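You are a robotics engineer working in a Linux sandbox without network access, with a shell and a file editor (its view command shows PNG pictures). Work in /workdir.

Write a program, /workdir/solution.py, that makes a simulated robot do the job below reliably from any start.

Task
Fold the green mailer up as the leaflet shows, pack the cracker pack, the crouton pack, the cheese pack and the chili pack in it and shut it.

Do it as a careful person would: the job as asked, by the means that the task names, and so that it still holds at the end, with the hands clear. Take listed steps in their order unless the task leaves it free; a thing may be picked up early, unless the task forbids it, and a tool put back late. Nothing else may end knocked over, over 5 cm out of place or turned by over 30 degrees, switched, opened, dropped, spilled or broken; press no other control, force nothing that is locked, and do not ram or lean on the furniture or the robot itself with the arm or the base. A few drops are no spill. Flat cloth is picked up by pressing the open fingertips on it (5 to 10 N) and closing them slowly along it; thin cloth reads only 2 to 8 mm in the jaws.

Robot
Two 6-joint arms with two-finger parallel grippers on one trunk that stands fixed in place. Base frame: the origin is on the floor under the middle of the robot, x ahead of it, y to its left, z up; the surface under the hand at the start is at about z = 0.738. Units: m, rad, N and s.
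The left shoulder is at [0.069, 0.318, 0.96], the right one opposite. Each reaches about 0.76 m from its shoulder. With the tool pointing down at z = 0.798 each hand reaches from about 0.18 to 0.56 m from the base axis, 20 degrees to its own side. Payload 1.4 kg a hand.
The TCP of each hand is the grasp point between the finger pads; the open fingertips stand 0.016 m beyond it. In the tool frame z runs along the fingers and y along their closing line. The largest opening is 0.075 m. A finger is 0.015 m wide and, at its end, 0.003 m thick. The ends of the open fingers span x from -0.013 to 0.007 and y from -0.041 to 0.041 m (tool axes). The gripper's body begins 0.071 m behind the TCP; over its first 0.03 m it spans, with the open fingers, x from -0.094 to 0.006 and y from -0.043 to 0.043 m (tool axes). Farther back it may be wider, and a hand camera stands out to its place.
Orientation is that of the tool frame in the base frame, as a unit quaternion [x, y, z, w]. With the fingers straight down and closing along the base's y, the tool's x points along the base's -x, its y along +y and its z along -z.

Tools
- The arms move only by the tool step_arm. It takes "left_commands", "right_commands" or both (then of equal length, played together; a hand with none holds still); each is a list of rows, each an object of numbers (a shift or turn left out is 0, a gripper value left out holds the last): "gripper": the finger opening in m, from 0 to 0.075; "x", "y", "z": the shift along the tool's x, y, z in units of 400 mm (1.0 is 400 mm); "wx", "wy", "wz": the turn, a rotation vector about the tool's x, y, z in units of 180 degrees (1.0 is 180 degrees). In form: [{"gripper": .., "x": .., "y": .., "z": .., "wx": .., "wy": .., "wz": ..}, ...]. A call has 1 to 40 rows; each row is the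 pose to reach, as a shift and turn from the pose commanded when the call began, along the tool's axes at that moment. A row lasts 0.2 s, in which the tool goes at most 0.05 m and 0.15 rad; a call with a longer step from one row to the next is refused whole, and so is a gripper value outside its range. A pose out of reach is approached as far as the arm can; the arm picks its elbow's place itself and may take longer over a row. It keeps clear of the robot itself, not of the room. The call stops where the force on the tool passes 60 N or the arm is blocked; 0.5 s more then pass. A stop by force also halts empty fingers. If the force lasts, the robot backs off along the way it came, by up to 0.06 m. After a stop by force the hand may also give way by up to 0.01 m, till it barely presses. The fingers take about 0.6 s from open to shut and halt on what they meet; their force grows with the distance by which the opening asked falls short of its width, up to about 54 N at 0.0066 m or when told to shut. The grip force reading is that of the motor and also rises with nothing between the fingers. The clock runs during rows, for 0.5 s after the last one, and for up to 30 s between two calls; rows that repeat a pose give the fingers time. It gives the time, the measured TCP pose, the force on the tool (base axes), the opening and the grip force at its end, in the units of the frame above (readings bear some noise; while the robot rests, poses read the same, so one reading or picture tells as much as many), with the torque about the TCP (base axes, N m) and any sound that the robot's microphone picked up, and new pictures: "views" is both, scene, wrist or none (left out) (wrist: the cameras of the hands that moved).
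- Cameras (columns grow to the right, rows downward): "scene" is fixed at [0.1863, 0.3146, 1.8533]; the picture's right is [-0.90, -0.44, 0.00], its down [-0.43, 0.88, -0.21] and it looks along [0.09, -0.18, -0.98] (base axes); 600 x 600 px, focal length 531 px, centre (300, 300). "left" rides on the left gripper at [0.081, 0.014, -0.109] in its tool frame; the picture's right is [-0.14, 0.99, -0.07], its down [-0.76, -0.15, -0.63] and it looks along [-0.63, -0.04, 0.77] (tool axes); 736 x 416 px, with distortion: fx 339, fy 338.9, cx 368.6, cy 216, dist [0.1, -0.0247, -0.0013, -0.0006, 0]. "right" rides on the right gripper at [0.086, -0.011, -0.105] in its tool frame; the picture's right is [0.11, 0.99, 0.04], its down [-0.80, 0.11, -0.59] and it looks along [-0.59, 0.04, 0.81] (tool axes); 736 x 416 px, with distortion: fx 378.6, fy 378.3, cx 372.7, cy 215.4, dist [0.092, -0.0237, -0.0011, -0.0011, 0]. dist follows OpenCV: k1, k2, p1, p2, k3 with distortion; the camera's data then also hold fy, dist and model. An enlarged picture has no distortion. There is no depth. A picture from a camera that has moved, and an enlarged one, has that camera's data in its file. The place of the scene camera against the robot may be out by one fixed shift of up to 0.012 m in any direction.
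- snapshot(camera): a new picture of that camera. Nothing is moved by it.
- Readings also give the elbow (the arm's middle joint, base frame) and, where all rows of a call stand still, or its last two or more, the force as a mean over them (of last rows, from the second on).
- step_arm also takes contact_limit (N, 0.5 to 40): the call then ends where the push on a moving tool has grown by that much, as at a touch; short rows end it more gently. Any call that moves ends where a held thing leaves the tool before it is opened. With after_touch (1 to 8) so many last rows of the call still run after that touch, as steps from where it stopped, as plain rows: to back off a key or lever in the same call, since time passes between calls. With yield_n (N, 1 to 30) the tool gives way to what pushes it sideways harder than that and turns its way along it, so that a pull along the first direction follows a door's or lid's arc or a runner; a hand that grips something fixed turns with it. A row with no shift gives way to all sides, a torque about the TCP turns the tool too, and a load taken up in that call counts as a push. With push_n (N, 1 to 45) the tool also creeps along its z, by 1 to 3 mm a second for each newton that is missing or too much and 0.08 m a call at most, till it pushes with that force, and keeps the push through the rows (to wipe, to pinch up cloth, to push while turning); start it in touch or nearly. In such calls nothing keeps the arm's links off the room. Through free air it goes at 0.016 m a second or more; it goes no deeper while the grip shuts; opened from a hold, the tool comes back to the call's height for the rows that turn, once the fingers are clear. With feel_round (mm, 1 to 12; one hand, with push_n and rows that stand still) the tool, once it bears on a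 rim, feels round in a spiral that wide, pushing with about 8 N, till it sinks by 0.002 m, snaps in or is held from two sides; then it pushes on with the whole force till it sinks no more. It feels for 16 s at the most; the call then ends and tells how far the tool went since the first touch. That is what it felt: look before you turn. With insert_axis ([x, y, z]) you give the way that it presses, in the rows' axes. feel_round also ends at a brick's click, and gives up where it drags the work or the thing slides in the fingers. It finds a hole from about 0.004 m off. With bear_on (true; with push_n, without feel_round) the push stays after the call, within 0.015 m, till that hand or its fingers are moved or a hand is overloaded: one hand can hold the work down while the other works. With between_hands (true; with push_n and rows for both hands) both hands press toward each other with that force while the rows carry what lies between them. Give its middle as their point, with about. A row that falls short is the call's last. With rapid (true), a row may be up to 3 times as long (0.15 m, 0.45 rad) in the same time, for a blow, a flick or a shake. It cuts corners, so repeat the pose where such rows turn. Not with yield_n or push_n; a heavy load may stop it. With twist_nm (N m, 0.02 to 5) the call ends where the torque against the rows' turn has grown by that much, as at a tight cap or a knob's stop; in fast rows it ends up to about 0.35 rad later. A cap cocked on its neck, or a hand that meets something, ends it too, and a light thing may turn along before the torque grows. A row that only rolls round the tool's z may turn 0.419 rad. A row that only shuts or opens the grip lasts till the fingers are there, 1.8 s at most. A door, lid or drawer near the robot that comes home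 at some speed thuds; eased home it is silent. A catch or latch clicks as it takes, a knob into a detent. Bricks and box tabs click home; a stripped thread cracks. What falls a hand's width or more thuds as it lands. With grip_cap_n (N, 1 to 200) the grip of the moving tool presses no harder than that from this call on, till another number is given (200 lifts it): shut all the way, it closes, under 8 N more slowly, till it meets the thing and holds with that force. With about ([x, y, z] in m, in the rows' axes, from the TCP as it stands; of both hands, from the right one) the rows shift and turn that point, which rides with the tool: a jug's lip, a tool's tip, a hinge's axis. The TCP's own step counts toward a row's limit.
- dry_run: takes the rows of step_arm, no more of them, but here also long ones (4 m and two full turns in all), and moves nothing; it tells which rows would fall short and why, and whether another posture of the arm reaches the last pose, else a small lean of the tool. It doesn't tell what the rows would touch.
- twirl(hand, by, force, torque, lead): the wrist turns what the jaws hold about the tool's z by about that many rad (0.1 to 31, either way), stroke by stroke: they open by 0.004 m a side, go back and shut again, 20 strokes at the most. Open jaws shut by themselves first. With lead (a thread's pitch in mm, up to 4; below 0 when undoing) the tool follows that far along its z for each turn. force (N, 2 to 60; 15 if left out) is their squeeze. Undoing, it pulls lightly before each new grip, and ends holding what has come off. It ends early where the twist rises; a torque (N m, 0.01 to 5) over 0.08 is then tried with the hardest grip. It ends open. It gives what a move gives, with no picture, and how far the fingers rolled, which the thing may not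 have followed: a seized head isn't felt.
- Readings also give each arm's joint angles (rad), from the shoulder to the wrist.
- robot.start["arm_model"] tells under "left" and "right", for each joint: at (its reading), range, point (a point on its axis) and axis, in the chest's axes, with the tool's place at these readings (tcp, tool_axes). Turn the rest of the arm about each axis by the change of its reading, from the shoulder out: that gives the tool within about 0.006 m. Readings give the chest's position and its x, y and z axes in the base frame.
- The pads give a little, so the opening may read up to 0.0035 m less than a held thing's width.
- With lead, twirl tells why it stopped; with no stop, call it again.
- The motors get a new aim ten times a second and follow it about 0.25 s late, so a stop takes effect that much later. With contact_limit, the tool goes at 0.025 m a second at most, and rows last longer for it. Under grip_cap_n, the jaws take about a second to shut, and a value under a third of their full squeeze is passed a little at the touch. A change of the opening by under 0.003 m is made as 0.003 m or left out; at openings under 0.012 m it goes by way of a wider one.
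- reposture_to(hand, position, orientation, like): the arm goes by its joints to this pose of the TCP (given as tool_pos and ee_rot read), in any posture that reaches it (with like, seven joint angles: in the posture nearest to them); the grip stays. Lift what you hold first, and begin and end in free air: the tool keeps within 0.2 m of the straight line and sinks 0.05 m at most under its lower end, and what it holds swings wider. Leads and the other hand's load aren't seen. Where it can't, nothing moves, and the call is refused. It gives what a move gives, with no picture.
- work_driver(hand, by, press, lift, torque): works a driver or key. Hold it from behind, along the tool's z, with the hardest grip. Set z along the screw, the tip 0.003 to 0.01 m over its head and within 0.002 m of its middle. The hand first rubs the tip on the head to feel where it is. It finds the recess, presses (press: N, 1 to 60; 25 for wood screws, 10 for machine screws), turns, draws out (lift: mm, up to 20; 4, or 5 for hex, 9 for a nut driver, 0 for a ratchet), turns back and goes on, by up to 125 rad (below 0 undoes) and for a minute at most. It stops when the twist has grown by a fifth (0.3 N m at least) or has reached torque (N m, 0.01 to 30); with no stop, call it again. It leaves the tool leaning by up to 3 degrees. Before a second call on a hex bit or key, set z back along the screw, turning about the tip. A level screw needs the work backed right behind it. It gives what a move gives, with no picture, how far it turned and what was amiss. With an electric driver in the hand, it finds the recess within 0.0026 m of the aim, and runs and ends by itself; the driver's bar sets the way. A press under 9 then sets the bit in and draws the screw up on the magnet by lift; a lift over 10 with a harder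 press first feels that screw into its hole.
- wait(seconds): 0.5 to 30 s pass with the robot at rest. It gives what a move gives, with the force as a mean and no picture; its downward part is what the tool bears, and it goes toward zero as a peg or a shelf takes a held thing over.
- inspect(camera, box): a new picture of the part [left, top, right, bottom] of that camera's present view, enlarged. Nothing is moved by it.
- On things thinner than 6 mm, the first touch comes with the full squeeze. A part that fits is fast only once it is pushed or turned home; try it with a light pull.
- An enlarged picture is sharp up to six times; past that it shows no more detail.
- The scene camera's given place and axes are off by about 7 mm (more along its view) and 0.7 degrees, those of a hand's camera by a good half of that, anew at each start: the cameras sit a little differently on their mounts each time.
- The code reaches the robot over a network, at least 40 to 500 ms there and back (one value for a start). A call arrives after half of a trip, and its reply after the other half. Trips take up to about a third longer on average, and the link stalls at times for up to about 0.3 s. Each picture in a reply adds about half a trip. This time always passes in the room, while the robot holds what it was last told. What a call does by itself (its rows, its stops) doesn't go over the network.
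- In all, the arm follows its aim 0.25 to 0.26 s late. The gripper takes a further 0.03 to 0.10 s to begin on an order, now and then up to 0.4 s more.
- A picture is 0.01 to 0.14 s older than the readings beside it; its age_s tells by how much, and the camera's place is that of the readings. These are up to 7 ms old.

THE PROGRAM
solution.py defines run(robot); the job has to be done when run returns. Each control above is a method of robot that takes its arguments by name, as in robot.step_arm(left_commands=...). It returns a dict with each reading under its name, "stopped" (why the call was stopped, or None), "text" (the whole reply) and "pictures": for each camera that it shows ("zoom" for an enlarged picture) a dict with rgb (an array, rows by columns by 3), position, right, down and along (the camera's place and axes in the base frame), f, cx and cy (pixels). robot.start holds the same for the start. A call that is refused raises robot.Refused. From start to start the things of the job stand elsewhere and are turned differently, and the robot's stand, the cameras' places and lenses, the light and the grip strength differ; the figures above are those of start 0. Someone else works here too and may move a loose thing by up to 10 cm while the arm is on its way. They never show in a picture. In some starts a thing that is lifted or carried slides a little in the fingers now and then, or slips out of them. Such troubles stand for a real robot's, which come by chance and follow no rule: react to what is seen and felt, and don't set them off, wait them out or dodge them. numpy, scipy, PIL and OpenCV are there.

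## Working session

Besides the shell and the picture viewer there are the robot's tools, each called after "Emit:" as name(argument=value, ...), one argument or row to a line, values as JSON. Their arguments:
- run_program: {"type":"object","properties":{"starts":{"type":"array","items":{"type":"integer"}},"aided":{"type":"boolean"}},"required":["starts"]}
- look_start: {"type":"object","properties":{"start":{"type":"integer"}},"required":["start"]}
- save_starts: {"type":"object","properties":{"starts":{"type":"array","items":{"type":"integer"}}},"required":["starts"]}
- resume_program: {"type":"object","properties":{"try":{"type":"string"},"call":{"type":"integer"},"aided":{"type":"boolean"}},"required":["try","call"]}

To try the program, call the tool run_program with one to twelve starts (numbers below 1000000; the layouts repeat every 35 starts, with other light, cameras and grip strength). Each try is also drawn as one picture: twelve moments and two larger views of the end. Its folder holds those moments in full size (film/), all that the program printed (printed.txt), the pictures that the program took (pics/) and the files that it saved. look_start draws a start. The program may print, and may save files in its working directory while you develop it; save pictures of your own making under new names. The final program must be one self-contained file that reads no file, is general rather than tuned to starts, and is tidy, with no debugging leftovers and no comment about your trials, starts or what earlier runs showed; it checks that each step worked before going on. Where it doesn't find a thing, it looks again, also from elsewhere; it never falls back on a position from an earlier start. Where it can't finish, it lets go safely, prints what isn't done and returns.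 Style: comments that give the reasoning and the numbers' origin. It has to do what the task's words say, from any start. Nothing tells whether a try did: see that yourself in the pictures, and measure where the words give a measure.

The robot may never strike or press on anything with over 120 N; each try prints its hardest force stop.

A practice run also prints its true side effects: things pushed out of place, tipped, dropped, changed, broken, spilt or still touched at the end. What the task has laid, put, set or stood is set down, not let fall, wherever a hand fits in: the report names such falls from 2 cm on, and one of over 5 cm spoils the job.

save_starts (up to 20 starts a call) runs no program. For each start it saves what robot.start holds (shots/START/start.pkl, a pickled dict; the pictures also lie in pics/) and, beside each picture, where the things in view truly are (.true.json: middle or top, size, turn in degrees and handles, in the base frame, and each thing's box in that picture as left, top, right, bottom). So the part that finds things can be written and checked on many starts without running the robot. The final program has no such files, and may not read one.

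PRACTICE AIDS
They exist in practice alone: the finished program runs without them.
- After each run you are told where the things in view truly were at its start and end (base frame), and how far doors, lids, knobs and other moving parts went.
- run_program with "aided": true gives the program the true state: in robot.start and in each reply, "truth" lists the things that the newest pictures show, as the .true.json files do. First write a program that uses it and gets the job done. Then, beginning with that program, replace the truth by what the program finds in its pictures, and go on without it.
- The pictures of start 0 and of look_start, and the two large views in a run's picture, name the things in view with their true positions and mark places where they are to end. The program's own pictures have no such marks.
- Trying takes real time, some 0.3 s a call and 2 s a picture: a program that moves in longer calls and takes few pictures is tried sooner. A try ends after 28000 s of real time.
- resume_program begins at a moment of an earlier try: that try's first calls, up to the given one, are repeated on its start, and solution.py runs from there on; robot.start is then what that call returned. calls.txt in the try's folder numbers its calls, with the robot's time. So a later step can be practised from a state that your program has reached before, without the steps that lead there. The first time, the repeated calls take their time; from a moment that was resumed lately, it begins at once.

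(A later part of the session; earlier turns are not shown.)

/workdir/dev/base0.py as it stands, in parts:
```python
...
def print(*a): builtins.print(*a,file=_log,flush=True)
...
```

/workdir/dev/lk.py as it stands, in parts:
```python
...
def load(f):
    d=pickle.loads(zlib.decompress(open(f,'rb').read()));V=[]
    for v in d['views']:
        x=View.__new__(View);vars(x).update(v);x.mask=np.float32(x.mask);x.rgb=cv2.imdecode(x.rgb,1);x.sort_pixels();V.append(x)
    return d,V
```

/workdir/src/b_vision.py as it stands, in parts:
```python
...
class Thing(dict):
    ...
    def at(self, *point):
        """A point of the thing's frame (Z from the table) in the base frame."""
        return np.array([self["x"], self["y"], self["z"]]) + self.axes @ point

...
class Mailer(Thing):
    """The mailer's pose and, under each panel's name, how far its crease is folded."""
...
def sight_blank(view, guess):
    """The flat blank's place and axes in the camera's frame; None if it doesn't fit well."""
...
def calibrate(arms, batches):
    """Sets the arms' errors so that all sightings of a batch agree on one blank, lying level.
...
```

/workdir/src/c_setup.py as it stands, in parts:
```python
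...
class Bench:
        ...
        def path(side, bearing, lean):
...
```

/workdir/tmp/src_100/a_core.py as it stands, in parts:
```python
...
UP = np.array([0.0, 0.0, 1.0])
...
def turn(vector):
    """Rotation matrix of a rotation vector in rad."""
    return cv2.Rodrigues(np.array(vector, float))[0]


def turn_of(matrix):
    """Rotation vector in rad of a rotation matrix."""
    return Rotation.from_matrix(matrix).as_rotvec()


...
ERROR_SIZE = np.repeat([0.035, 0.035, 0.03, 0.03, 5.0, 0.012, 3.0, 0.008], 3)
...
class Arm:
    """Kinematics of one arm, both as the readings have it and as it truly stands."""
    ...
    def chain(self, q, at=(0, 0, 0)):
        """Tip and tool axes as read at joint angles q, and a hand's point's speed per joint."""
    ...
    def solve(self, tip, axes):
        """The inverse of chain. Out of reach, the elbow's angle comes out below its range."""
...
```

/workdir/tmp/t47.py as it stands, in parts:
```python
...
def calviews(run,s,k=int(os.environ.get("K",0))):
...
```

```bash
cd /workdir && cat dev/hook.py; head -60 runs/100_start114/log.txt | cut -c1-220; head -70 runs/100_start114/calls.txt | cut -c1-120
```

```text
# ---------------- dev hooks
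import pickle, base64, zlib, builtins, time, traceback, sys
np.set_printoptions(precision=1,suppress=True,linewidth=200)
_log=open('log.txt','w')
def log(*a): builtins.print(*a,file=_log,flush=True)
DRY=False
ABBR=lambda n:''.join(w[0] for w in n.split())
class Proxy:
    def __init__(s,r,n=0):
        s.r=r;s.start=r.start;s.Refused=r.Refused;s.n=n;s.T={};s.fresh=[];s.take(r.start)
    def take(s,r):
        s.last=r if 'left_tool_pos' in r else s.last
        t=r.get('truth')
        if t:
            if isinstance(t,dict): t=t.get('things',t)
            for x in t: s.T[x['name']]=x
            s.fresh=[x['name'] for x in t]
    def __getattr__(s,name):
        def f(**k):
            s.n+=1
            try: r=getattr(s.r,name)(**k)
            except s.Refused as e: log('   > REFUSED',s.n,name,str(e)[:150]); raise
            s.take(r)
            if name in('step_arm','reposture_to'):
                for l in r['text'].split('\n'):
                    if l.strip() and not l.startswith(('t:','left_','right_','chest','left joints','right joints','stops so')): log('   >',s.n,l[:130])
            return r
        return f
def truth(job,tag=''):
    T=PX.T;m=job.mailer
    o='%s #%d t=%.0f est(%.1f %.1f %.1f) '%(tag,PX.n,PX.last['t'],m['x'],m['y'],m['yaw'])
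    if 'green mailer' in PX.fresh: t=T['green mailer'];o+='d(%.1f %.1f %.1f %.1f) tilt%g '%(t['centre'][0]*1000-m['x'],t['centre'][1]*1000-m['y'],t['foot_top_z'][0]*1000-m['z'],wrap(t['yaw']-m['yaw']),t['tilt'])
    for n in list(PANELS)[1:]:
        k='green mailer '+n;t=T[k]['now'] if k in PX.fresh else None
        if abs(m[n])>1 or abs(t or 0)>1: o+='%s=%s/%.0f '%(ABBR(n),'?' if t is None else '%.0f'%t,m[n])
    log(o)
def hand(job,side,tag=''):
    a=job.arms[side];p,R=a.place();m=job.mailer
    log('  ',tag,a.name[0],'tip',m.local(p),'off',(p-a.aim.tip)@m.axes,'F',np.array(PX.last[a.name+'_ft_force'])@m.axes,'w %.1f'%a.width)
def zoom(job,P=(0,0,40),size=380):
    if not hasattr(job,'_cam'): job._cam=job.rig.overview()
    v=job._cam;p=job.mailer.at(*P);u=v.pixels(p);h=min(size*v.lens[0,0]/((p-v.position)@v.axes[:,2])/2,299);u=np.clip(u,h,600-h)
    PX.inspect(camera='scene',box=[int(u[0]-h),int(u[1]-h),int(u[0]+h),int(u[1]+h)])
def plain(o):
    if isinstance(o,Thing): return ('T',type(o).__name__,dict(o))
    if isinstance(o,View): return ('O','View',dict(lens=o.lens,position=o.position,axes=o.axes))
    if isinstance(o,(Aim,Arm,Table)): return ('O',type(o).__name__,{k:plain(v) for k,v in vars(o).items() if k!='grid'})
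    if isinstance(o,list): return [plain(x) for x in o]
    if isinstance(o,dict): return {k:plain(v) for k,v in o.items()}
    return o
def unplain(o):
    if isinstance(o,tuple) and len(o)==3 and isinstance(o[0],str):
        c=globals()[o[1]]
        if o[0]=='T': return c(o[2])
        x=c.__new__(c);vars(x).update(unplain(o[2]));return x
    if isinstance(o,list): return [unplain(x) for x in o]
    if isinstance(o,dict): return {k:unplain(v) for k,v in o.items()}
    return o
def check(job,name):
    job.rig.note(job.rig.robot.wait(seconds=.5));job._t=PX.last['t']
    pickle.dump((PX.n,plain({k:v for k,v in vars(job).items() if k not in('rig','batches')})),open('ck_%s.pkl'%name,'wb'));truth(job,'CK '+name)
def begin(robot,cls):
    global PX,CK
    n,d=0,None
    if STATE and robot.start['t']>0:
        g=Rig(robot);C=[(c,)+pickle.loads(zlib.decompress(base64.b64decode(s))) for c,s in STATE]
        CK,n,d=min(C,key=lambda c:abs(c[2].get('_t',robot.start['t'])-robot.start['t'])+sum(abs(unplain(c[2]['arms'])[s].read-g.arms[s].read).sum() for s in g.arms));log('CK',CK,'resumed',n)
    PX=Proxy(robot,n);job=cls(PX)
    if d:
        vars(job).update(unplain(d));job.rig.arms=job.arms;[vars(a).setdefault('trim',np.zeros(6)) for a in job.arms.values()];job.table.grid=table_grid(job.mailer['z']);job.goal=job.goal or job.workplace()
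    return job
_move=Rig.move
def _m(self,paths,**o):
    for s,p in paths.items():
        g=[self.arms[s].margin(a) for a in p]
        if min(g)<0: log('   > LIMIT',PX.n+1,SIDE_NAME[s],np.argmin(g),np.degrees(self.arms[s].command(p[int(np.argmin(g))])),sys._getframe(2).f_code.co_name)
    return _move(self,paths,**o)
Rig.move=_m
def overlay(thing,views,name):
    ims=[]
    for v in views:
        d=thing.draw(v);x=v.rgb[...,::-1].copy();x[(d==1)&(v.mask<.5)&(v.known>0)]=(0,0,255);x[(d==0)&(v.mask>.5)&(v.known>0)]=(255,0,0);ims.append(x)
    H=max(i.shape[0] for i in ims);cv2.imwrite('ov_%03d_%s.jpg'%(PX.n,name),np.hstack([np.pad(i,((0,H-i.shape[0]),(0,0),(0,0))) for i in ims]))
def tablemap(job,goal):
    t=job.table;x=np.dstack([t.top*120]*3).astype(np.uint8)
    x[panel_at(job.mailer.local(t.grid))>=0]=(0,160,0);x[panel_at(goal.local(t.grid))>=0]+=np.uint8((100,0,0))
    a=t.grid@t.ahead;x[(abs(a-t.edge)<3)|(abs(a-t.leaflet)<3)]=(0,255,255)
    for p in job.packs: l=abs(p.local(t.grid));x[(l[...,0]<p['length']/2)&(l[...,1]<p['width']/2)]=(0,0,255)
    cv2.imwrite('map.png',x.transpose(1,0,2)[::-1,::-1])
    log('table yaw',t.yaw,'edge %.0f leaflet %.0f'%(t.edge,t.leaflet),'goal',goal['x'],goal['y'],goal['yaw'],'packs',[np.array([p[k] for k in('x','y','yaw','length','width')]).round() for p in job.packs])
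def run(robot):
    job=begin(robot,Job if 'Job' in globals() else Folder);t=time.time()
    try: main(job)
    except Trouble as e: log('TROUBLE',e)
    except Exception: log(traceback.format_exc()[-700:])
    log('real',round(time.time()-t),'cpu',round(time.process_time()),'MB',__import__('resource').getrusage(0).ru_maxrss//1024)
def trace(job,zooms=(),size=330,P=(0,0,30)):
    """log truth after every move; zoom after moves made by the named functions"""
    mv=Rig.move
    def m(self,paths,**o):
        f=sys._getframe(1);f=f.f_back if f.f_code.co_name in('go','braced') else f
        if f.f_code.co_name=='come_down' and f.f_lineno-f.f_code.co_firstlineno>4: f=f.f_back
        r=mv(self,paths,**o);name=f.f_code.co_name
        if name not in('withdraw','calibrate','come_down','settle','lift_off'):
            s=list(paths)[0];a=job.arms[s];p=a.place()[0];M=job.mailer;T=PX.T
            o='  #%d %s:%d %s tip%s off%s w%.0f '%(PX.n,name,f.f_lineno-f.f_code.co_firstlineno,a.name[0],M.local(p).round().astype(int),((p-a.aim.tip)@M.axes).round().astype(int),a.width)
            o+='F%s '%push(job,s)
            if 'green mailer' in PX.fresh: t=T['green mailer'];d=M.local(np.array(t['centre'])*1000);o+='d(%.0f %.0f %.0f)%s '%(d[0],d[1],wrap(t['yaw']-M['yaw']),' TILT%d'%t['tilt'] if t['tilt'] else '')
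            o+=' '.join('%s=%.0f'%(ABBR(n[13:]),T[n]['now']) for n in sorted(PX.fresh) if abs(T[n].get('now',0))>1)
            log(o.replace('[ ','[').replace('[ ','[').replace('   ',' ').replace('  ',' '))
            if name in zooms: zoom(job,P,size)
        return r
    Rig.move=m
    lk=Folder.measure
    def look(self,*a,**k):
        t=time.process_time();m0=dict(self.mailer);v=lk(self,*a,**k)
        open('lk_%03d.pkz'%PX.n,'wb').write(zlib.compress(pickle.dumps(dict(prior=m0,post=dict(self.mailer),k=k,also=a[1:],T={n:PX.T[n] for n in PX.T},fresh=PX.fresh,views=[dict(lens=x.lens,position=x.position,axes=x.axes,mask=np.float16(x.mask),known=np.uint8(x.known),free=np.uint8(x.free),rgb=cv2.imencode('.jpg',x.rgb,[1,97])[1]) for x in v]))))
        truth(self,'LOOK %.1fs'%(time.process_time()-t));overlay(self.mailer,v,'look');return v
    Folder.measure=look
def push(job,s):
    a=job.arms[s];w=1/np.array([170,500,300,40,45,40.]);return (np.linalg.lstsq(a.chain(a.read,a.aim.at)[2]*w[:,None],w*JOINT_SPRING*(a.command(a.aim)-a.trim-a.read),rcond=None)[0]@job.mailer.axes).round(1)
def peek(job,side,P,size):
    if DRY: return
    v=job.rig.view(side);p=job.mailer.at(*P);u=v.pixels(p);h=size*v.lens[0,0]/((p-v.position)@v.axes[:,2])/2;u=np.clip(u,h,np.array(v.mask.shape[::-1])-h)
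    return job.rig.view(side,[int(u[0]-h),int(u[1]-h),int(u[0]+h),int(u[1]+h)])
def ang(job,*names,z=True):
    if DRY: return
    if z and any('green mailer '+n not in PX.fresh for n in names): zoom(job)
    log('   A',PX.n,*['%s=%.1f%s'%(ABBR(n),PX.T['green mailer '+n]['now'],'' if 'green mailer '+n in PX.fresh else '?') for n in names if 'green mailer '+n in PX.T])
def packs(job,tag=''):
    if DRY: return
    log('   P',PX.n,tag,*['%s%s %.0f t%.0f%s'%(n[:3],job.mailer.local(np.array(t['centre'])*1000).round().astype(int),wrap(t['yaw']-job.mailer['yaw'],180),t.get('tilt',0),'' if n in PX.fresh else '?') for n,t in sorted(PX.T.items()) if n.endswith('pack')])
 #1 survey:2 l tip[-355 -130 242] off[0 2 0] w75 F[-0. -0.3 -0.9] d(-146 -8 -11) 
 #40 sweep:4 l tip[-281 -235 248] off[0 1 0] w75 F[-0.1 -0.1 -0.3] d(14 20 -2) 
 #43 sweep:4 l tip[-174 -135 246] off[1 0 -2] w75 F[-0.2 -0.2 2. ] d(14 20 -2) 
 #46 sweep:4 l tip[-27 -124 245] off[1 1 -3] w75 F[-0.5 -0.2 2.3] d(14 20 -2) 
TABLE [array([552., 435., 180.,  65.,  50.]), array([238., 355.,  18.,  85.,  55.]), array([ 402., -152.,  180.,   85.,   55.]), array([ 295., -177.,   82.,   68.,   47.])]
 #53 approach:11 l tip[-288 86 78] off[1 0 1] w75 F[0. -0.5 0.7] d(14 20 -2) 
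 #56 approach:11 l tip[-180 -146 92] off[-1 -1 1] w75 F[0.2 0.3 0.2] d(14 20 -2) 
 #59 approach:11 r tip[317 26 77] off[3 0 0] w75 F[0.1 -0.9 2.6] d(14 20 -2) 
 #62 approach:11 r tip[398 -27 78] off[0 0 1] w75 F[-0.2 0. -0.2] d(14 20 -2) 
CK survey #65 t=111 est(374.3 162.6 -98.6) d(17.7 -16.6 0.1 -2.4) tilt0 
REAL survey 127
table yaw 5 edge 217 leaflet 711 goal 385 0 -90 packs [array([551., 434.,   9.,  52.,  38.]), array([236., 358.,  21.,  75.,  49.]), array([ 402., -151.,  176.,   74.,   47.]), array([ 294., -179.,   83.,   59.,   42.])]
 #66 approach:11 l tip[-182 -149 90] off[0 -1 0] w75 F[-0.2 0.8 2. ] d(14 20 -2) 
 #68 pick:28 l tip[-174 -166 30] off[-1 0 1] w75 F[0.3 0.1 -0.1] d(14 20 -2) 
 #70 pick:30 l tip[-172 -166 8] off[0 0 3] w75 F[0.3 -0.5 -2.3] d(14 20 -2) 
 #71 pick:35 l tip[-172 -166 9] off[1 0 0] w75 F[0. -0.3 -1.1] d(14 20 -2) 
 #72 jaws:1 l tip[-172 -166 9] off[0 0 0] w60 F[0.1 -0.3 -1. ] d(14 20 -2) 
 #73 jaws:1 l tip[-172 -167 9] off[0 -1 0] w56 F[0.2 -0.2 -1. ] d(14 20 -2) 
 #74 jaws:1 l tip[-172 -166 9] off[0 0 0] w59 F[0.1 -0.3 -1. ] d(14 20 -2) 
 #75 jaws:1 l tip[-172 -166 9] off[0 0 0] w53 F[0.1 -0.2 -0.9] d(14 20 -2) 
 #76 jaws:1 l tip[-172 -166 9] off[0 0 0] w58 F[0.1 -0.2 -0.9] d(14 20 -2) 
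 #77 jaws:1 l tip[-172 -166 9] off[0 0 0] w52 F[0.1 -0.3 -1. ] d(14 20 -2) 
 #78 jaws:1 l tip[-172 -166 9] off[0 0 0] w57 F[0.1 -0.2 -1. ] d(14 20 -2) 
 #79 jaws:1 l tip[-172 -166 9] off[0 0 0] w51 F[0.1 -0.3 -1. ] d(14 20 -2) 
 #80 jaws:1 l tip[-172 -166 9] off[0 0 0] w56 F[0.1 -0.3 -1.1] d(14 20 -2) 
 #81 jaws:1 l tip[-172 -166 9] off[1 0 0] w50 F[0. -0.3 -0.9] d(14 20 -2) 
 #82 jaws:1 l tip[-172 -166 9] off[0 0 0] w55 F[0.1 -0.3 -1. ] d(14 20 -2) 
 #83 jaws:1 l tip[-172 -166 9] off[1 0 0] w49 F[-0. -0.3 -1. ] d(14 20 -2) 
 #84 jaws:1 l tip[-171 -165 9] off[1 1 1] w54 F[-0. -0.7 -1.8] d(14 20 -2) 
 #85 jaws:1 l tip[-172 -166 9] off[0 0 0] w48 F[0.1 -0.5 -1.4] d(14 20 -2) 
 #86 jaws:1 l tip[-171 -165 9] off[1 1 1] w53 F[-0.1 -0.8 -1.6] d(14 20 -2) 
 #87 jaws:1 l tip[-172 -165 9] off[0 1 1] w47 F[0.2 -0.6 -1.7] d(14 20 -2) 
 #88 jaws:1 l tip[-172 -165 9] off[1 1 0] w52 F[0. -0.7 -1.6] d(14 20 -2) 
 #89 jaws:1 l tip[-172 -165 9] off[1 1 1] w46 F[0. -0.5 -1.3] d(14 20 -2) 
 #90 jaws:1 l tip[-172 -165 9] off[1 1 0] w51 F[-0. -0.5 -1.2] d(14 20 -2) 
 #91 jaws:1 l tip[-172 -165 9] off[1 1 0] w45 F[0. -0.5 -1.1] d(14 20 -2) 
 #92 carry:5 l tip[-171 -166 21] off[1 0 -3] w45 F[-0.4 -0. 0.6] d(14 20 -2) 
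 #93 carry:5 l tip[-351 9 26] off[1 1 1] w45 F[-0.6 -0.5 1.1] d(14 20 -2) 
 #94 set_down:6 l tip[-353 9 15] off[0 1 2] w45 F[-0.2 -0.3 0.6] d(14 20 -2) 
 #95 set_down:6 l tip[-352 8 10] off[0 0 1] w45 F[-0.2 -0.2 0.5] d(14 20 -2) 
 #96 set_down:6 l tip[-352 8 9] off[0 0 4] w45 F[-0.3 0.1 0.1] d(14 20 -2) 
 #97 set_down:6 l tip[-352 9 9] off[1 1 8] w45 F[-0.4 0.4 -0.2] d(14 20 -2) 
 #98 set_down:9 l tip[-357 15 10] off[-4 7 6] w75 F[0.1 -0.5 -1. ] d(14 20 -2) 
 #99 set_down:11 l tip[-350 8 34] off[2 0 -2] w75 F[-0.3 -0.1 -0.3] d(14 20 -2) 
 #100 set_aside:23 l tip[-351 9 93] off[2 1 -2] w75 F[-0.4 -0.3 -0.1] d(14 20 -2) 
 #102 approach:11 r tip[399 -27 77] off[0 0 0] w75 F[0.2 -0.3 1.7] d(14 20 -2) 
 #104 pick:28 r tip[349 -28 31] off[0 0 2] w75 F[-0.2 0.1 -1.2] d(14 20 -2) 
 #106 pick:30 r tip[348 -27 4] off[0 0 -1] w75 F[0.2 -0. 0.1] d(14 20 -2) 
 #107 jaws:1 r tip[349 -28 3] off[1 0 -2] w51 F[0.3 -0.3 2. ] d(14 20 -2) 
 #108 jaws:1 r tip[349 -28 3] off[1 0 -2] w47 F[0.3 -0.3 2. ] d(14 20 -2) 
 #109 jaws:1 r tip[349 -28 3] off[1 0 -2] w51 F[0.3 -0.3 2. ] d(14 20 -2) 
 #110 jaws:1 r tip[349 -28 3] off[1 0 -2] w45 F[0.3 -0.3 2. ] d(14 20 -2) 
 #111 jaws:1 r tip[349 -28 3] off[1 0 -2] w50 F[0.3 -0.3 2. ] d(14 20 -2) 
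 #112 jaws:1 r tip[349 -28 3] off[1 0 -2] w44 F[0.3 -0.3 2. ] d(14 20 -2) 
 #113 jaws:1 r tip[349 -28 3] off[1 0 -2] w49 F[0.3 -0.3 2. ] d(14 20 -2) 
 #114 jaws:1 r tip[349 -28 3] off[1 0 -2] w43 F[0.3 -0.3 2. ] d(14 20 -2) 
 #115 jaws:1 r tip[349 -28 3] off[1 0 -2] w48 F[0.3 -0.3 2. ] d(14 20 -2) 
 #116 jaws:1 r tip[349 -28 3] off[1 0 -2] w42 F[0.3 -0.3 2. ] d(14 20 -2) 
 #117 jaws:1 r tip[349 -28 3] off[1 0 -2] w47 F[0.3 -0.3 2. ] d(14 20 -2) 
 #118 jaws:1 r tip[349 -28 3] off[1 0 -2] w43 F[0.3 -0.3 2. ] d(14 20 -2) 
1 2.2 s step_arm
2 3.0 s reposture_to
3 3.8 s reposture_to
4 3.9 s snapshot
5 5.8 s step_arm
6 8.4 s step_arm
7 8.5 s snapshot
8 11.6 s step_arm
9 11.7 s snapshot
10 15.2 s step_arm
11 15.3 s snapshot
12 17.8 s step_arm
13 17.9 s snapshot
14 23.8 s step_arm
15 23.8 s snapshot
16 26.5 s step_arm
17 26.6 s snapshot
18 28.9 s step_arm
19 29.0 s snapshot
20 32.5 s step_arm
21 32.5 s snapshot
22 35.6 s step_arm
23 41.6 s step_arm
24 41.6 s snapshot
25 43.6 s step_arm
26 43.7 s snapshot
27 46.1 s step_arm
28 46.2 s snapshot
29 49.9 s step_arm
30 49.9 s snapshot
31 52.4 s step_arm
32 52.5 s snapshot
33 54.4 s step_arm
34 54.5 s snapshot
35 57.0 s step_arm
36 57.0 s snapshot
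37 61.1 s step_arm
38 61.2 s snapshot
39 64.5 s step_arm
40 78.9 s step_arm
41 79.0 s snapshot
42 79.2 s snapshot
43 81.3 s step_arm
44 81.3 s snapshot
45 81.5 s snapshot
46 83.6 s step_arm
47 83.7 s snapshot
48 83.9 s snapshot
49 86.8 s step_arm
50 86.8 s snapshot
51 87.0 s snapshot
52 87.2 s snapshot
53 91.6 s step_arm
54 91.7 s snapshot
55 94.5 s step_arm
56 97.1 s step_arm
57 97.2 s snapshot
58 100.0 s step_arm
59 102.0 s step_arm
60 102.1 s snapshot
61 105.3 s step_arm
62 107.5 s step_arm
63 107.6 s snapshot
64 109.9 s step_arm
65 111.0 s wait
66 116.9 s step_arm
67 117.0 s snapshot
68 118.8 s step_arm
69 119.5 s step_arm
70 121.0 s step_arm
```

```bash
cd /workdir && cat > tmp/t52.py <<'E'
import sys;sys.path.insert(0,'tmp')
from t47 import *
from multiprocessing import Pool
def truth(s):
    for c in('scene','left','right'):
        j=json.load(open('shots/%s/pics/000_%s.true.json'%(s,c)));t=[t for t in (j if isinstance(j,list) else j['things']) if t['name']=='green mailer']
        if t: t=t[0];return Mailer(x=1000*t['centre'][0],y=1000*t['centre'][1],z=1000*t['foot_top_z'][0],yaw=t['yaw'])
def one(r):
    run,s=r.split('_start');T=truth(s)
    try:
        g,views,m=calviews(run,s,0)
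        for _ in range(2):
            S=[(v,sight_blank(v,m)) for v in views];batch=[(v,*s) for v,s in S if s];m=calibrate(list(g.arms.values()),[batch])
        return s,(dict(T),[(v.arm.side,v.given,p,a) for v,p,a in batch])
    except Exception as e: print(r,e)
if __name__=='__main__':
    R=[r for r in sorted(os.listdir('runs')) if r[:3] in('098','100')];R.remove('098_start85')
    out=dict(filter(None,Pool(2).map(one,R,1)));pickle.dump(out,open('tmp/cal23.pkl','wb'));print({s:len(v[1]) for s,v in out.items()})
E
time OMP_NUM_THREADS=1 python3 tmp/t52.py
```

```text
{'105': 16, '107': 16, '108': 16, '70': 16, '71': 16, '78': 16, '79': 16, '81': 16, '86': 16, '88': 16, '89': 16, '106': 16, '109': 16, '110': 16, '111': 16, '112': 16, '114': 16, '115': 16, '117': 16, '118': 16, '122': 16, '123': 16, '85': 16}
real	2m1.938s
user	3m48.942s
sys	0m1.855s
```

```bash
cd /workdir && cat > tmp/t53.py <<'E'
import sys;sys.path.insert(0,'tmp')
from t47 import *
from multiprocessing import Pool
np.set_printoptions(precision=1,suppress=True,linewidth=220,floatmode='fixed',sign=' ')
C=pickle.load(open('tmp/cal23.pkl','rb'))
D={(s,side):[(g,p,a,T) for sd,g,p,a in L if sd==side] for s,(T,L) in C.items() for side in(-1,1)}
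D3=pickle.load(open('tmp/cal3.pkl','rb'));D['111',1]=D3['111',1];D['111',-1]=D3['111',-1]
def J6(a,q):
    t,R,_=a.chain(q);C=[]
    for d in np.eye(6)*1e-5:
        t2,R2,_=a.chain(q+d);C.append(np.r_[t2-t,turn_of(R2@R.T)]/1e-5)
    return np.array(C).T
def prep(key):
    a=Arm(key[1]);P=[]
    for (q,pos,ax),place,axes,T in D[key]:
        T=Mailer(T);tip,tool,sp=a.chain(q);J=J6(a,q)
        P.append(dict(q=q,tip=tip,tool=tool,lev=sp[:,2]/1000,J=J,Ji=np.linalg.inv(J),cp=(pos-tip)@tool,cR=tool.T@ax,place=place,axes=axes,Tp=T.at(0,0,0),TR=T.axes))
    return a,P
def rod(R): return cv2.Rodrigues(R)[0][:,0]
def fit(key,model,size,start=None):
    a,P=prep(key);size=np.r_[size,[3]*3,[.008]*3];n=len(size)
    def gaps(v):
        e=v*size;rows=[v];Rc=turn(e[-3:])
        for p in P:
            tip,tool=model(a,p,e);R=tool@Rc@p['cR']
            rows.append(np.r_[tip+tool@(p['cp']+e[-6:-3])+R@p['place']-p['Tp'],rod(R@p['axes']@p['TR'].T)/.0035])
        return np.concatenate(rows)
    r=least_squares(gaps,np.zeros(n)+1e-3 if start is None else start,method='lm',ftol=1e-4);res=r.fun[n:].reshape(-1,6)
    return dict(cost=2*r.cost,prior=r.x@r.x,ev=2*r.cost+np.linalg.slogdet(r.jac.T@r.jac)[1],e=r.x*size,res=res)
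def base(a,p,e):
    tip,axes,_=a.chain(p['q']+e[:6]-e[6:12]*p['lev']);L=turn(e[15:18]);return a.shoulder+e[12:15]+L@(tip-a.shoulder),L@axes
def fade(a,p,e,cap=.24):
    d=p['Ji'][:,:3]@e[18:21];d*=min(1,cap/(np.abs(d).max()+1e-9))
    tip,axes,_=a.chain(p['q']+e[:6]-e[6:12]*p['lev']+d);L=turn(e[15:18]);return a.shoulder+e[12:15]+L@(tip-a.shoulder),L@axes
def _f(x): return fit(*x)
def allfit(model,size,name):
    with Pool(2) as p: R=dict(zip(D,p.map(_f,[(k,model,size) for k in D],1)))
    print(name,*['%s %.0f'%(k,sum(r[k] for r in R.values())) for k in('cost','prior','ev')],'median ev %.0f'%np.median([r['ev'] for r in R.values()]),'rms',np.sqrt((np.vstack([r['res'] for r in R.values()])**2).mean(0)).round(2).tolist());pickle.dump(R,open('tmp/fit_%s.pkl'%name,'wb'));return R
def show(R):
    for k,r in R.items(): e=r['e'];print('%3s %2d %3.0f'%(*k,r['cost']),np.degrees(e[:6]),np.degrees(e[7:10]),e[12:15].round().astype(int),np.degrees(e[15:17]),e[18:-6].round().astype(int),e[-6:-3].round().astype(int),'%.1f'%np.linalg.norm(r['res'][:,:3],axis=1).max())
if __name__=='__main__':
    S=ERROR_SIZE[:18].copy();allfit(base,S,'base')
    S[12:15]=20;show(allfit(base,S,'wide'))
E
time OMP_NUM_THREADS=1 python3 tmp/t53.py
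```

```text
base cost 3043 prior 814 ev 6725 median ev 115 rms [1.56, 1.01, 0.79, 0.79, 0.73, 0.75]
wide cost 2830 prior 608 ev 6882 median ev 121 rms [1.57, 1.0, 0.76, 0.79, 0.74, 0.75]
105 -1  32 [ 0.3  0.3 -0.2 -1.1  0.4  0.6] [ 0.5 -0.1  1.9] [-7  1 -3] [-0.3 -0.9] [] [-6 -4 -2] 1.3
105  1  66 [-0.8  2.3 -0.4 -0.3 -2.3  0.2] [ 0.4 -0.4  1.4] [-6 -3 -2] [ 0.6 -1.8] [] [-1  0 -5] 2.7
107 -1  31 [ 0.4 -0.0  0.2 -0.0 -0.0 -4.8] [ 1.2 -1.2  2.2] [-3  0 -1] [ 0.1 -0.7] [] [ 0 -1  5] 1.7
107  1  71 [ 0.6 -1.5  0.8 -1.8 -0.3  2.1] [ 2.6 -0.8 -0.9] [-1 -5 -4] [-0.4 -0.8] [] [ 4 -2 -4] 1.8
108 -1  21 [ 0.5 -0.2  0.4  3.4  0.9  0.8] [ 1.2  0.1  1.1] [14 -2 -4] [ 0.2 -0.8] [] [-5 -2  4] 1.2
108  1  17 [ 0.2  0.0  0.6  0.6  0.1 -3.3] [ 0.4 -0.5  0.2] [ 6  1 -2] [-0.2 -0.5] [] [-4 -4  1] 0.9
 70 -1  27 [ 0.2  0.8 -0.5 -0.9  0.2  0.8] [-0.5 -0.2  3.0] [-8  1 -2] [-0.2 -1.0] [] [ 3  2  2] 2.0
 70  1  25 [-1.2  0.5 -0.2 -0.2 -2.3 -0.4] [ 0.8  0.0  1.2] [-6  0 -1] [-0.2 -0.7] [] [ 1  2 -1] 1.5
 71 -1 168 [ 0.6  0.8 -1.1  6.5  0.8 -2.3] [ 1.1  0.5  0.7] [16  2 -2] [ 0.3 -1.0] [] [ 1  1  5] 8.2
 71  1  32 [ 0.6  0.2 -0.1 -2.8  0.8  0.1] [ 1.3 -0.9  1.9] [-10  -3  -1] [-0.1 -1.1] [] [-1  2  1] 1.9
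 78 -1  51 [-0.3  0.9 -0.3 -1.5 -0.7  2.7] [ 0.2  0.5  0.9] [-8 -1  0] [ 0.1 -1.4] [] [10  1 -4] 2.1
 78  1  16 [-0.2 -0.3 -0.2  1.3 -0.9  2.6] [ 1.3 -0.4  0.6] [ 2 -2 -5] [-0.3 -0.8] [] [ 0 -2  1] 1.1
 79 -1 114 [ 0.2  0.4 -0.8  7.5 -1.5  1.3] [ 0.4  0.7 -0.2] [22 -6  1] [ 0.8 -0.3] [] [ 1  3  1] 4.6
 79  1  34 [ 0.2  1.3 -0.5 -0.2  0.8 -0.7] [ 0.5 -0.2  1.2] [-2  0  0] [ 0.2 -1.0] [] [-2 -1 -1] 2.9
 81 -1  17 [-0.5 -0.1 -0.0  0.1 -1.3  0.6] [ 0.5 -0.4  1.1] [ 0  0 -1] [ 0.0 -0.5] [] [-1 -4  0] 1.2
 81  1  34 [ 0.0  0.4  0.3  0.9  1.2 -1.0] [ 0.0 -0.6  2.1] [ 1  2  0] [-0.2 -0.6] [] [-4 -1  4] 1.7
 86 -1  27 [ 0.5  0.4 -0.1 -2.2  1.4  0.6] [ 0.3 -0.2  2.5] [-11   0   0] [ 0.0 -1.0] [] [-2 -1  0] 1.4
 86  1  40 [ 1.1 -0.6  0.4  2.7  1.6 -4.0] [ 1.2 -0.6  1.2] [13  1 -3] [-0.5 -0.5] [] [-7 -1  6] 2.4
 88 -1  21 [ 0.3  0.4  0.8  2.1  0.1 -4.0] [ 0.5  0.2  1.7] [11  1 -2] [ 0.2 -1.1] [] [-2  0  1] 1.0
 88  1  25 [-0.3  0.6 -0.2 -0.2 -0.4  0.2] [ 1.2 -0.3  1.3] [-4 -1 -1] [ 0.0 -1.1] [] [ 3  0 -3] 1.8
 89 -1  23 [ 0.5 -0.3  0.4 -1.1 -0.1  2.7] [ 0.9 -0.2  1.2] [-5 -5 -3] [-0.1 -0.8] [] [-1 -3  1] 1.5
 89  1  29 [ 0.1  0.3  0.4 -3.5 -0.6  0.6] [ 0.4 -0.5  1.1] [-12  -3   4] [-0.3 -0.6] [] [ 1 -3 -6] 2.1
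106 -1 177 [ 0.3  0.1 -0.9  6.5  0.7 -2.0] [ 2.2  0.2  0.6] [18  3 -3] [ 0.1 -0.6] [] [-1  0  1] 8.5
106  1  24 [ 0.4  0.5 -0.1 -3.0  0.8 -0.1] [ 0.8 -1.1  1.9] [-11  -2   2] [-0.2 -0.7] [] [ 1 -2 -3] 1.5
109 -1  40 [-0.1 -0.6  0.3 -2.3  0.8 -0.2] [ 0.8 -0.3  1.6] [-10   4   1] [ 0.3 -0.5] [] [-1 -4 -1] 2.3
109  1  59 [-0.4  0.0  0.0  3.0 -1.2 -4.1] [ 0.5 -1.3  1.8] [ 8  0  0] [-0.4 -0.4] [] [ 5 -1 -3] 2.9
110 -1  34 [ 0.4  0.6  0.2  2.2 -0.5  2.4] [ 0.4 -1.1  2.5] [ 4 -4 -1] [-0.1 -1.0] [] [ 1 -1 -3] 1.9
110  1  40 [ 0.8  1.3 -0.3  2.4  0.7 -2.1] [ 0.1 -0.9  2.2] [ 8 -3 -1] [-0.1 -1.3] [] [ 0 -3 -9] 2.2
111 -1  57 [-0.1  0.3  0.7  0.5 -0.0  1.0] [-0.7  0.0  2.2] [ 5  0  0] [ 0.0 -0.9] [] [-1  1 -1] 2.3
111  1 800 [ 0.3 -0.9  0.4  6.5  2.5 -4.7] [ 2.8 -3.2 -5.1] [13  3 -5] [ 0.7 -0.7] [] [-3  1  9] 11.9
112 -1  46 [ 0.1 -0.1 -0.2 -3.2  0.4 -1.8] [ 0.8 -1.3  2.6] [-17   1  -1] [-0.2 -0.4] [] [ 2  1 -5] 2.0
112  1  72 [-0.2  1.2 -0.2 -0.1  1.6 -0.1] [ 0.4 -1.5  1.6] [-9  0  2] [ 0.5 -0.3] [] [ 1  3  1] 4.0
114 -1 108 [ 0.0 -0.1 -0.0  7.3 -1.5  0.9] [ 1.1  0.2 -0.3] [25 -6 -2] [ 0.8 -0.6] [] [-4 -1 12] 4.1
114  1  19 [ 0.0  0.8 -0.2 -0.4  0.8 -0.6] [ 0.4 -0.5  1.4] [-4  2  2] [-0.0 -0.7] [] [ 1 -2 -1] 1.9
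115 -1  41 [ 1.0  0.3  0.1 -3.3  2.8 -2.8] [ 1.0 -0.2  1.7] [-15   6   3] [-0.1 -0.9] [] [ 2  1 -3] 2.1
115  1  28 [-0.4  0.5  0.0  3.2 -2.4 -4.6] [ 0.5 -0.1  1.0] [13 -2 -4] [-0.5 -0.9] [] [-3  1  4] 1.3
117 -1  18 [-0.3 -0.1  0.6 -0.4 -0.2  1.2] [ 0.8 -0.8  1.1] [ 1  0 -3] [ 0.2 -1.1] [] [-5 -1  2] 1.4
117  1  53 [ 0.5  1.1  0.1 -3.7  2.4  1.6] [ 0.3 -1.3  3.1] [-18   0   5] [-0.1 -1.1] [] [ 3 -4 -2] 1.8
118 -1  66 [ 1.3  0.4  1.2 -7.0  1.4  1.3] [ 1.5 -0.0  1.3] [-21  -9   7] [ 0.2 -0.8] [] [-2 -1 -5] 2.7
118  1  50 [ 0.2  0.4  0.6  1.6  0.4  4.3] [ 1.0 -1.3  0.2] [ 8 -2 -3] [-0.2 -1.3] [] [-7  4  7] 2.1
122 -1  41 [ 0.3  0.4 -0.1 -0.9  1.8 -1.2] [ 0.4 -0.9  2.7] [-5  5  1] [ 0.1 -0.7] [] [ 7 -3 -2] 1.7
122  1  25 [-0.8 -0.2  0.2  2.3 -2.4  0.5] [ 1.0  0.3  0.1] [ 9 -2  1] [-0.7 -0.7] [] [ 3  1  4] 1.5
123 -1  35 [ 0.3  0.3  1.0  1.7  0.2 -3.9] [ 0.6  0.8  1.4] [12  1 -1] [ 0.3 -1.2] [] [-5 -4  2] 1.1
123  1  24 [ 0.0  0.3  0.2 -0.6 -0.5  0.2] [ 1.4 -0.1  1.3] [-1 -1 -2] [-0.1 -1.4] [] [-1 -3 -2] 1.8
 85 -1  27 [ 0.0  0.3  0.3  1.3 -0.8  0.5] [ 0.5  0.3  1.2] [ 6 -2 -1] [ 0.0 -0.9] [] [ 2  3 -1] 1.2
 85  1  26 [ 0.2 -0.8  0.4  0.1  0.6 -1.4] [ 1.7 -0.3  0.3] [ 2  1 -2] [-0.1 -0.5] [] [-4  1 -1] 1.8
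real	0m6.759s
user	0m12.604s
sys	0m0.102s
```

```bash
cd /workdir && cat > tmp/t54.py <<'E'
import sys;sys.path.insert(0,'tmp')
from t53 import *
import t53
def Jfull(a,q):
    tip,axes,sp=a.chain(q);plane=turn([0,0,q[0]]);w=axes@turn([0,0,-q[5]])
    return np.vstack([sp.T,np.array([UP]+[plane[:,1]]*3+[w[:,0],w[:,2]]).T])
def fade2(lam,norm,cap,a,p,e):
    q=p['q']+e[:6]-e[6:12]*p['lev'];d=np.zeros(6)
    for _ in range(5 if lam else 1):
        d=np.linalg.solve(Jfull(a,q+lam*d),np.r_[e[18:21],0,0,0]);d*=min(1,cap/(np.linalg.norm(d,norm)+1e-9))
    tip,axes,_=a.chain(q+d);L=turn(e[15:18]);return a.shoulder+e[12:15]+L@(tip-a.shoulder),L@axes
if __name__=='__main__':
  for k in list(D):
    if k not in(('71',-1),('106',-1),('79',-1),('114',-1),('111',1),('118',-1),('117',1),('115',1),('115',-1),('112',-1)): del D[k]
  S=np.r_[np.radians([.7,.7,.7,4,2,3]),[.03]*6,[2]*3,[.012]*3,20,10,10]
  for lam in(0,.5,1):
    for norm,caps in((np.inf,(.1,.13,.16,.2,.25,9)),(2,(.15,.2,.25,.3))):
        for cap in caps:
            R=allfit(partial(fade2,lam,norm,cap),S,'x');print('    ',lam,norm,cap,[round(r['cost']) for r in R.values()])
E
time OMP_NUM_THREADS=1 python3 tmp/t54.py
```

```text
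x cost 682 prior 187 ev 1559 median ev 139 rms [1.24, 0.94, 0.82, 0.85, 0.94, 0.97]
     0 inf 0.1 [65, 51, 72, 232, 44, 48, 40, 24, 55, 52]
x cost 608 prior 161 ev 1478 median ev 132 rms [1.05, 0.89, 0.79, 0.84, 0.95, 0.98]
     0 inf 0.13 [62, 42, 66, 194, 45, 37, 40, 24, 51, 46]
x cost 584 prior 163 ev 1452 median ev 131 rms [0.9, 0.87, 0.78, 0.84, 0.96, 0.99]
     0 inf 0.16 [64, 42, 67, 169, 45, 38, 40, 24, 50, 45]
x cost 665 prior 199 ev 1525 median ev 146 rms [1.08, 0.91, 0.78, 0.85, 0.98, 1.0]
     0 inf 0.2 [75, 54, 75, 153, 45, 78, 40, 24, 55, 65]
x cost 734 prior 210 ev 1590 median ev 157 rms [1.22, 1.01, 0.83, 0.85, 0.99, 1.02]
     0 inf 0.25 [91, 87, 89, 159, 45, 78, 40, 24, 55, 65]
x cost 1240 prior 174 ev 2090 median ev 157 rms [2.34, 1.73, 0.94, 0.91, 0.99, 0.98]
     0 inf 9 [129, 87, 134, 583, 45, 78, 40, 24, 55, 65]
x cost 649 prior 169 ev 1522 median ev 134 rms [1.22, 0.89, 0.81, 0.85, 0.94, 0.97]
     0 2 0.15 [61, 45, 67, 226, 45, 41, 40, 24, 52, 48]
x cost 601 prior 163 ev 1468 median ev 131 rms [1.01, 0.87, 0.77, 0.84, 0.95, 0.99]
     0 2 0.2 [65, 43, 67, 184, 45, 38, 40, 24, 50, 45]
x cost 707 prior 190 ev 1564 median ev 156 rms [1.27, 0.97, 0.81, 0.85, 0.97, 1.0]
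     0 2 0.25 [76, 87, 76, 161, 45, 78, 40, 24, 55, 65]
x cost 730 prior 206 ev 1586 median ev 157 rms [1.24, 1.0, 0.82, 0.85, 0.99, 1.02]
     0 2 0.3 [89, 87, 87, 160, 45, 78, 40, 24, 55, 65]
x cost 683 prior 187 ev 1559 median ev 140 rms [1.23, 0.96, 0.83, 0.85, 0.94, 0.95]
     0.5 inf 0.1 [65, 54, 69, 230, 43, 53, 40, 23, 55, 52]
x cost 602 prior 159 ev 1470 median ev 132 rms [1.02, 0.92, 0.8, 0.85, 0.93, 0.96]
     0.5 inf 0.13 [61, 44, 63, 191, 44, 41, 40, 23, 51, 46]
x cost 564 prior 155 ev 1430 median ev 129 rms [0.85, 0.89, 0.77, 0.85, 0.93, 0.97]
     0.5 inf 0.16 [62, 39, 61, 164, 44, 37, 40, 23, 50, 44]
x cost 699 prior 178 ev 1556 median ev 148 rms [1.27, 1.0, 0.85, 0.86, 0.94, 0.97]
     0.5 inf 0.2 [68, 104, 64, 145, 44, 98, 40, 23, 53, 61]
x cost 799 prior 176 ev 1654 median ev 153 rms [1.57, 1.11, 0.85, 0.84, 0.97, 1.0]
     0.5 inf 0.25 [162, 104, 75, 141, 44, 98, 40, 23, 53, 61]
x cost 1508 prior 163 ev 2359 median ev 164 rms [2.97, 1.68, 0.99, 0.91, 0.96, 0.95]
     0.5 inf 9 [162, 104, 169, 755, 44, 98, 40, 23, 53, 61]
x cost 646 prior 168 ev 1517 median ev 135 rms [1.19, 0.92, 0.82, 0.85, 0.93, 0.95]
     0.5 2 0.15 [63, 47, 65, 220, 44, 44, 40, 23, 52, 47]
x cost 577 prior 155 ev 1443 median ev 129 rms [0.94, 0.89, 0.77, 0.85, 0.93, 0.97]
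     0.5 2 0.2 [62, 40, 61, 175, 44, 38, 40, 23, 50, 44]
x cost 705 prior 178 ev 1562 median ev 148 rms [1.29, 1.01, 0.85, 0.86, 0.94, 0.97]
     0.5 2 0.25 [69, 104, 64, 150, 44, 98, 40, 23, 53, 61]
x cost 799 prior 175 ev 1653 median ev 153 rms [1.58, 1.11, 0.85, 0.84, 0.97, 1.0]
     0.5 2 0.3 [162, 104, 73, 142, 44, 98, 40, 23, 53, 61]
x cost 697 prior 190 ev 1568 median ev 143 rms [1.22, 1.0, 0.87, 0.87, 0.93, 0.94]
     1 inf 0.1 [67, 59, 70, 228, 43, 59, 40, 23, 55, 53]
x cost 617 prior 161 ev 1484 median ev 135 rms [1.0, 0.98, 0.85, 0.87, 0.92, 0.95]
     1 inf 0.13 [63, 47, 63, 191, 44, 48, 40, 23, 52, 47]
x cost 579 prior 153 ev 1447 median ev 133 rms [0.84, 0.97, 0.82, 0.87, 0.92, 0.96]
     1 inf 0.16 [63, 41, 59, 167, 44, 43, 40, 23, 51, 48]
x cost 860 prior 185 ev 1716 median ev 146 rms [1.63, 1.22, 0.95, 0.85, 0.94, 0.99]
     1 inf 0.2 [181, 121, 61, 159, 44, 119, 40, 23, 52, 60]
x cost 882 prior 187 ev 1742 median ev 153 rms [1.66, 1.27, 0.96, 0.85, 0.95, 0.99]
     1 inf 0.25 [181, 121, 75, 166, 44, 119, 40, 23, 52, 60]
x cost 1558 prior 214 ev 2423 median ev 174 rms [2.86, 1.82, 1.03, 0.93, 0.98, 0.96]
     1 inf 9 [181, 121, 193, 725, 44, 119, 40, 23, 52, 60]
x cost 657 prior 166 ev 1526 median ev 138 rms [1.19, 0.97, 0.84, 0.87, 0.92, 0.94]
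     1 2 0.15 [64, 51, 65, 217, 44, 52, 40, 23, 52, 49]
x cost 588 prior 153 ev 1455 median ev 133 rms [0.9, 0.97, 0.82, 0.87, 0.92, 0.96]
     1 2 0.2 [63, 42, 60, 174, 44, 44, 40, 23, 51, 48]
x cost 862 prior 185 ev 1718 median ev 146 rms [1.64, 1.22, 0.96, 0.85, 0.94, 0.99]
     1 2 0.25 [181, 121, 61, 161, 44, 119, 40, 23, 52, 60]
x cost 880 prior 186 ev 1740 median ev 153 rms [1.66, 1.27, 0.96, 0.85, 0.95, 0.99]
     1 2 0.3 [181, 121, 75, 165, 44, 119, 40, 23, 52, 60]
real	2m24.111s
user	4m29.057s
sys	0m0.625s
```

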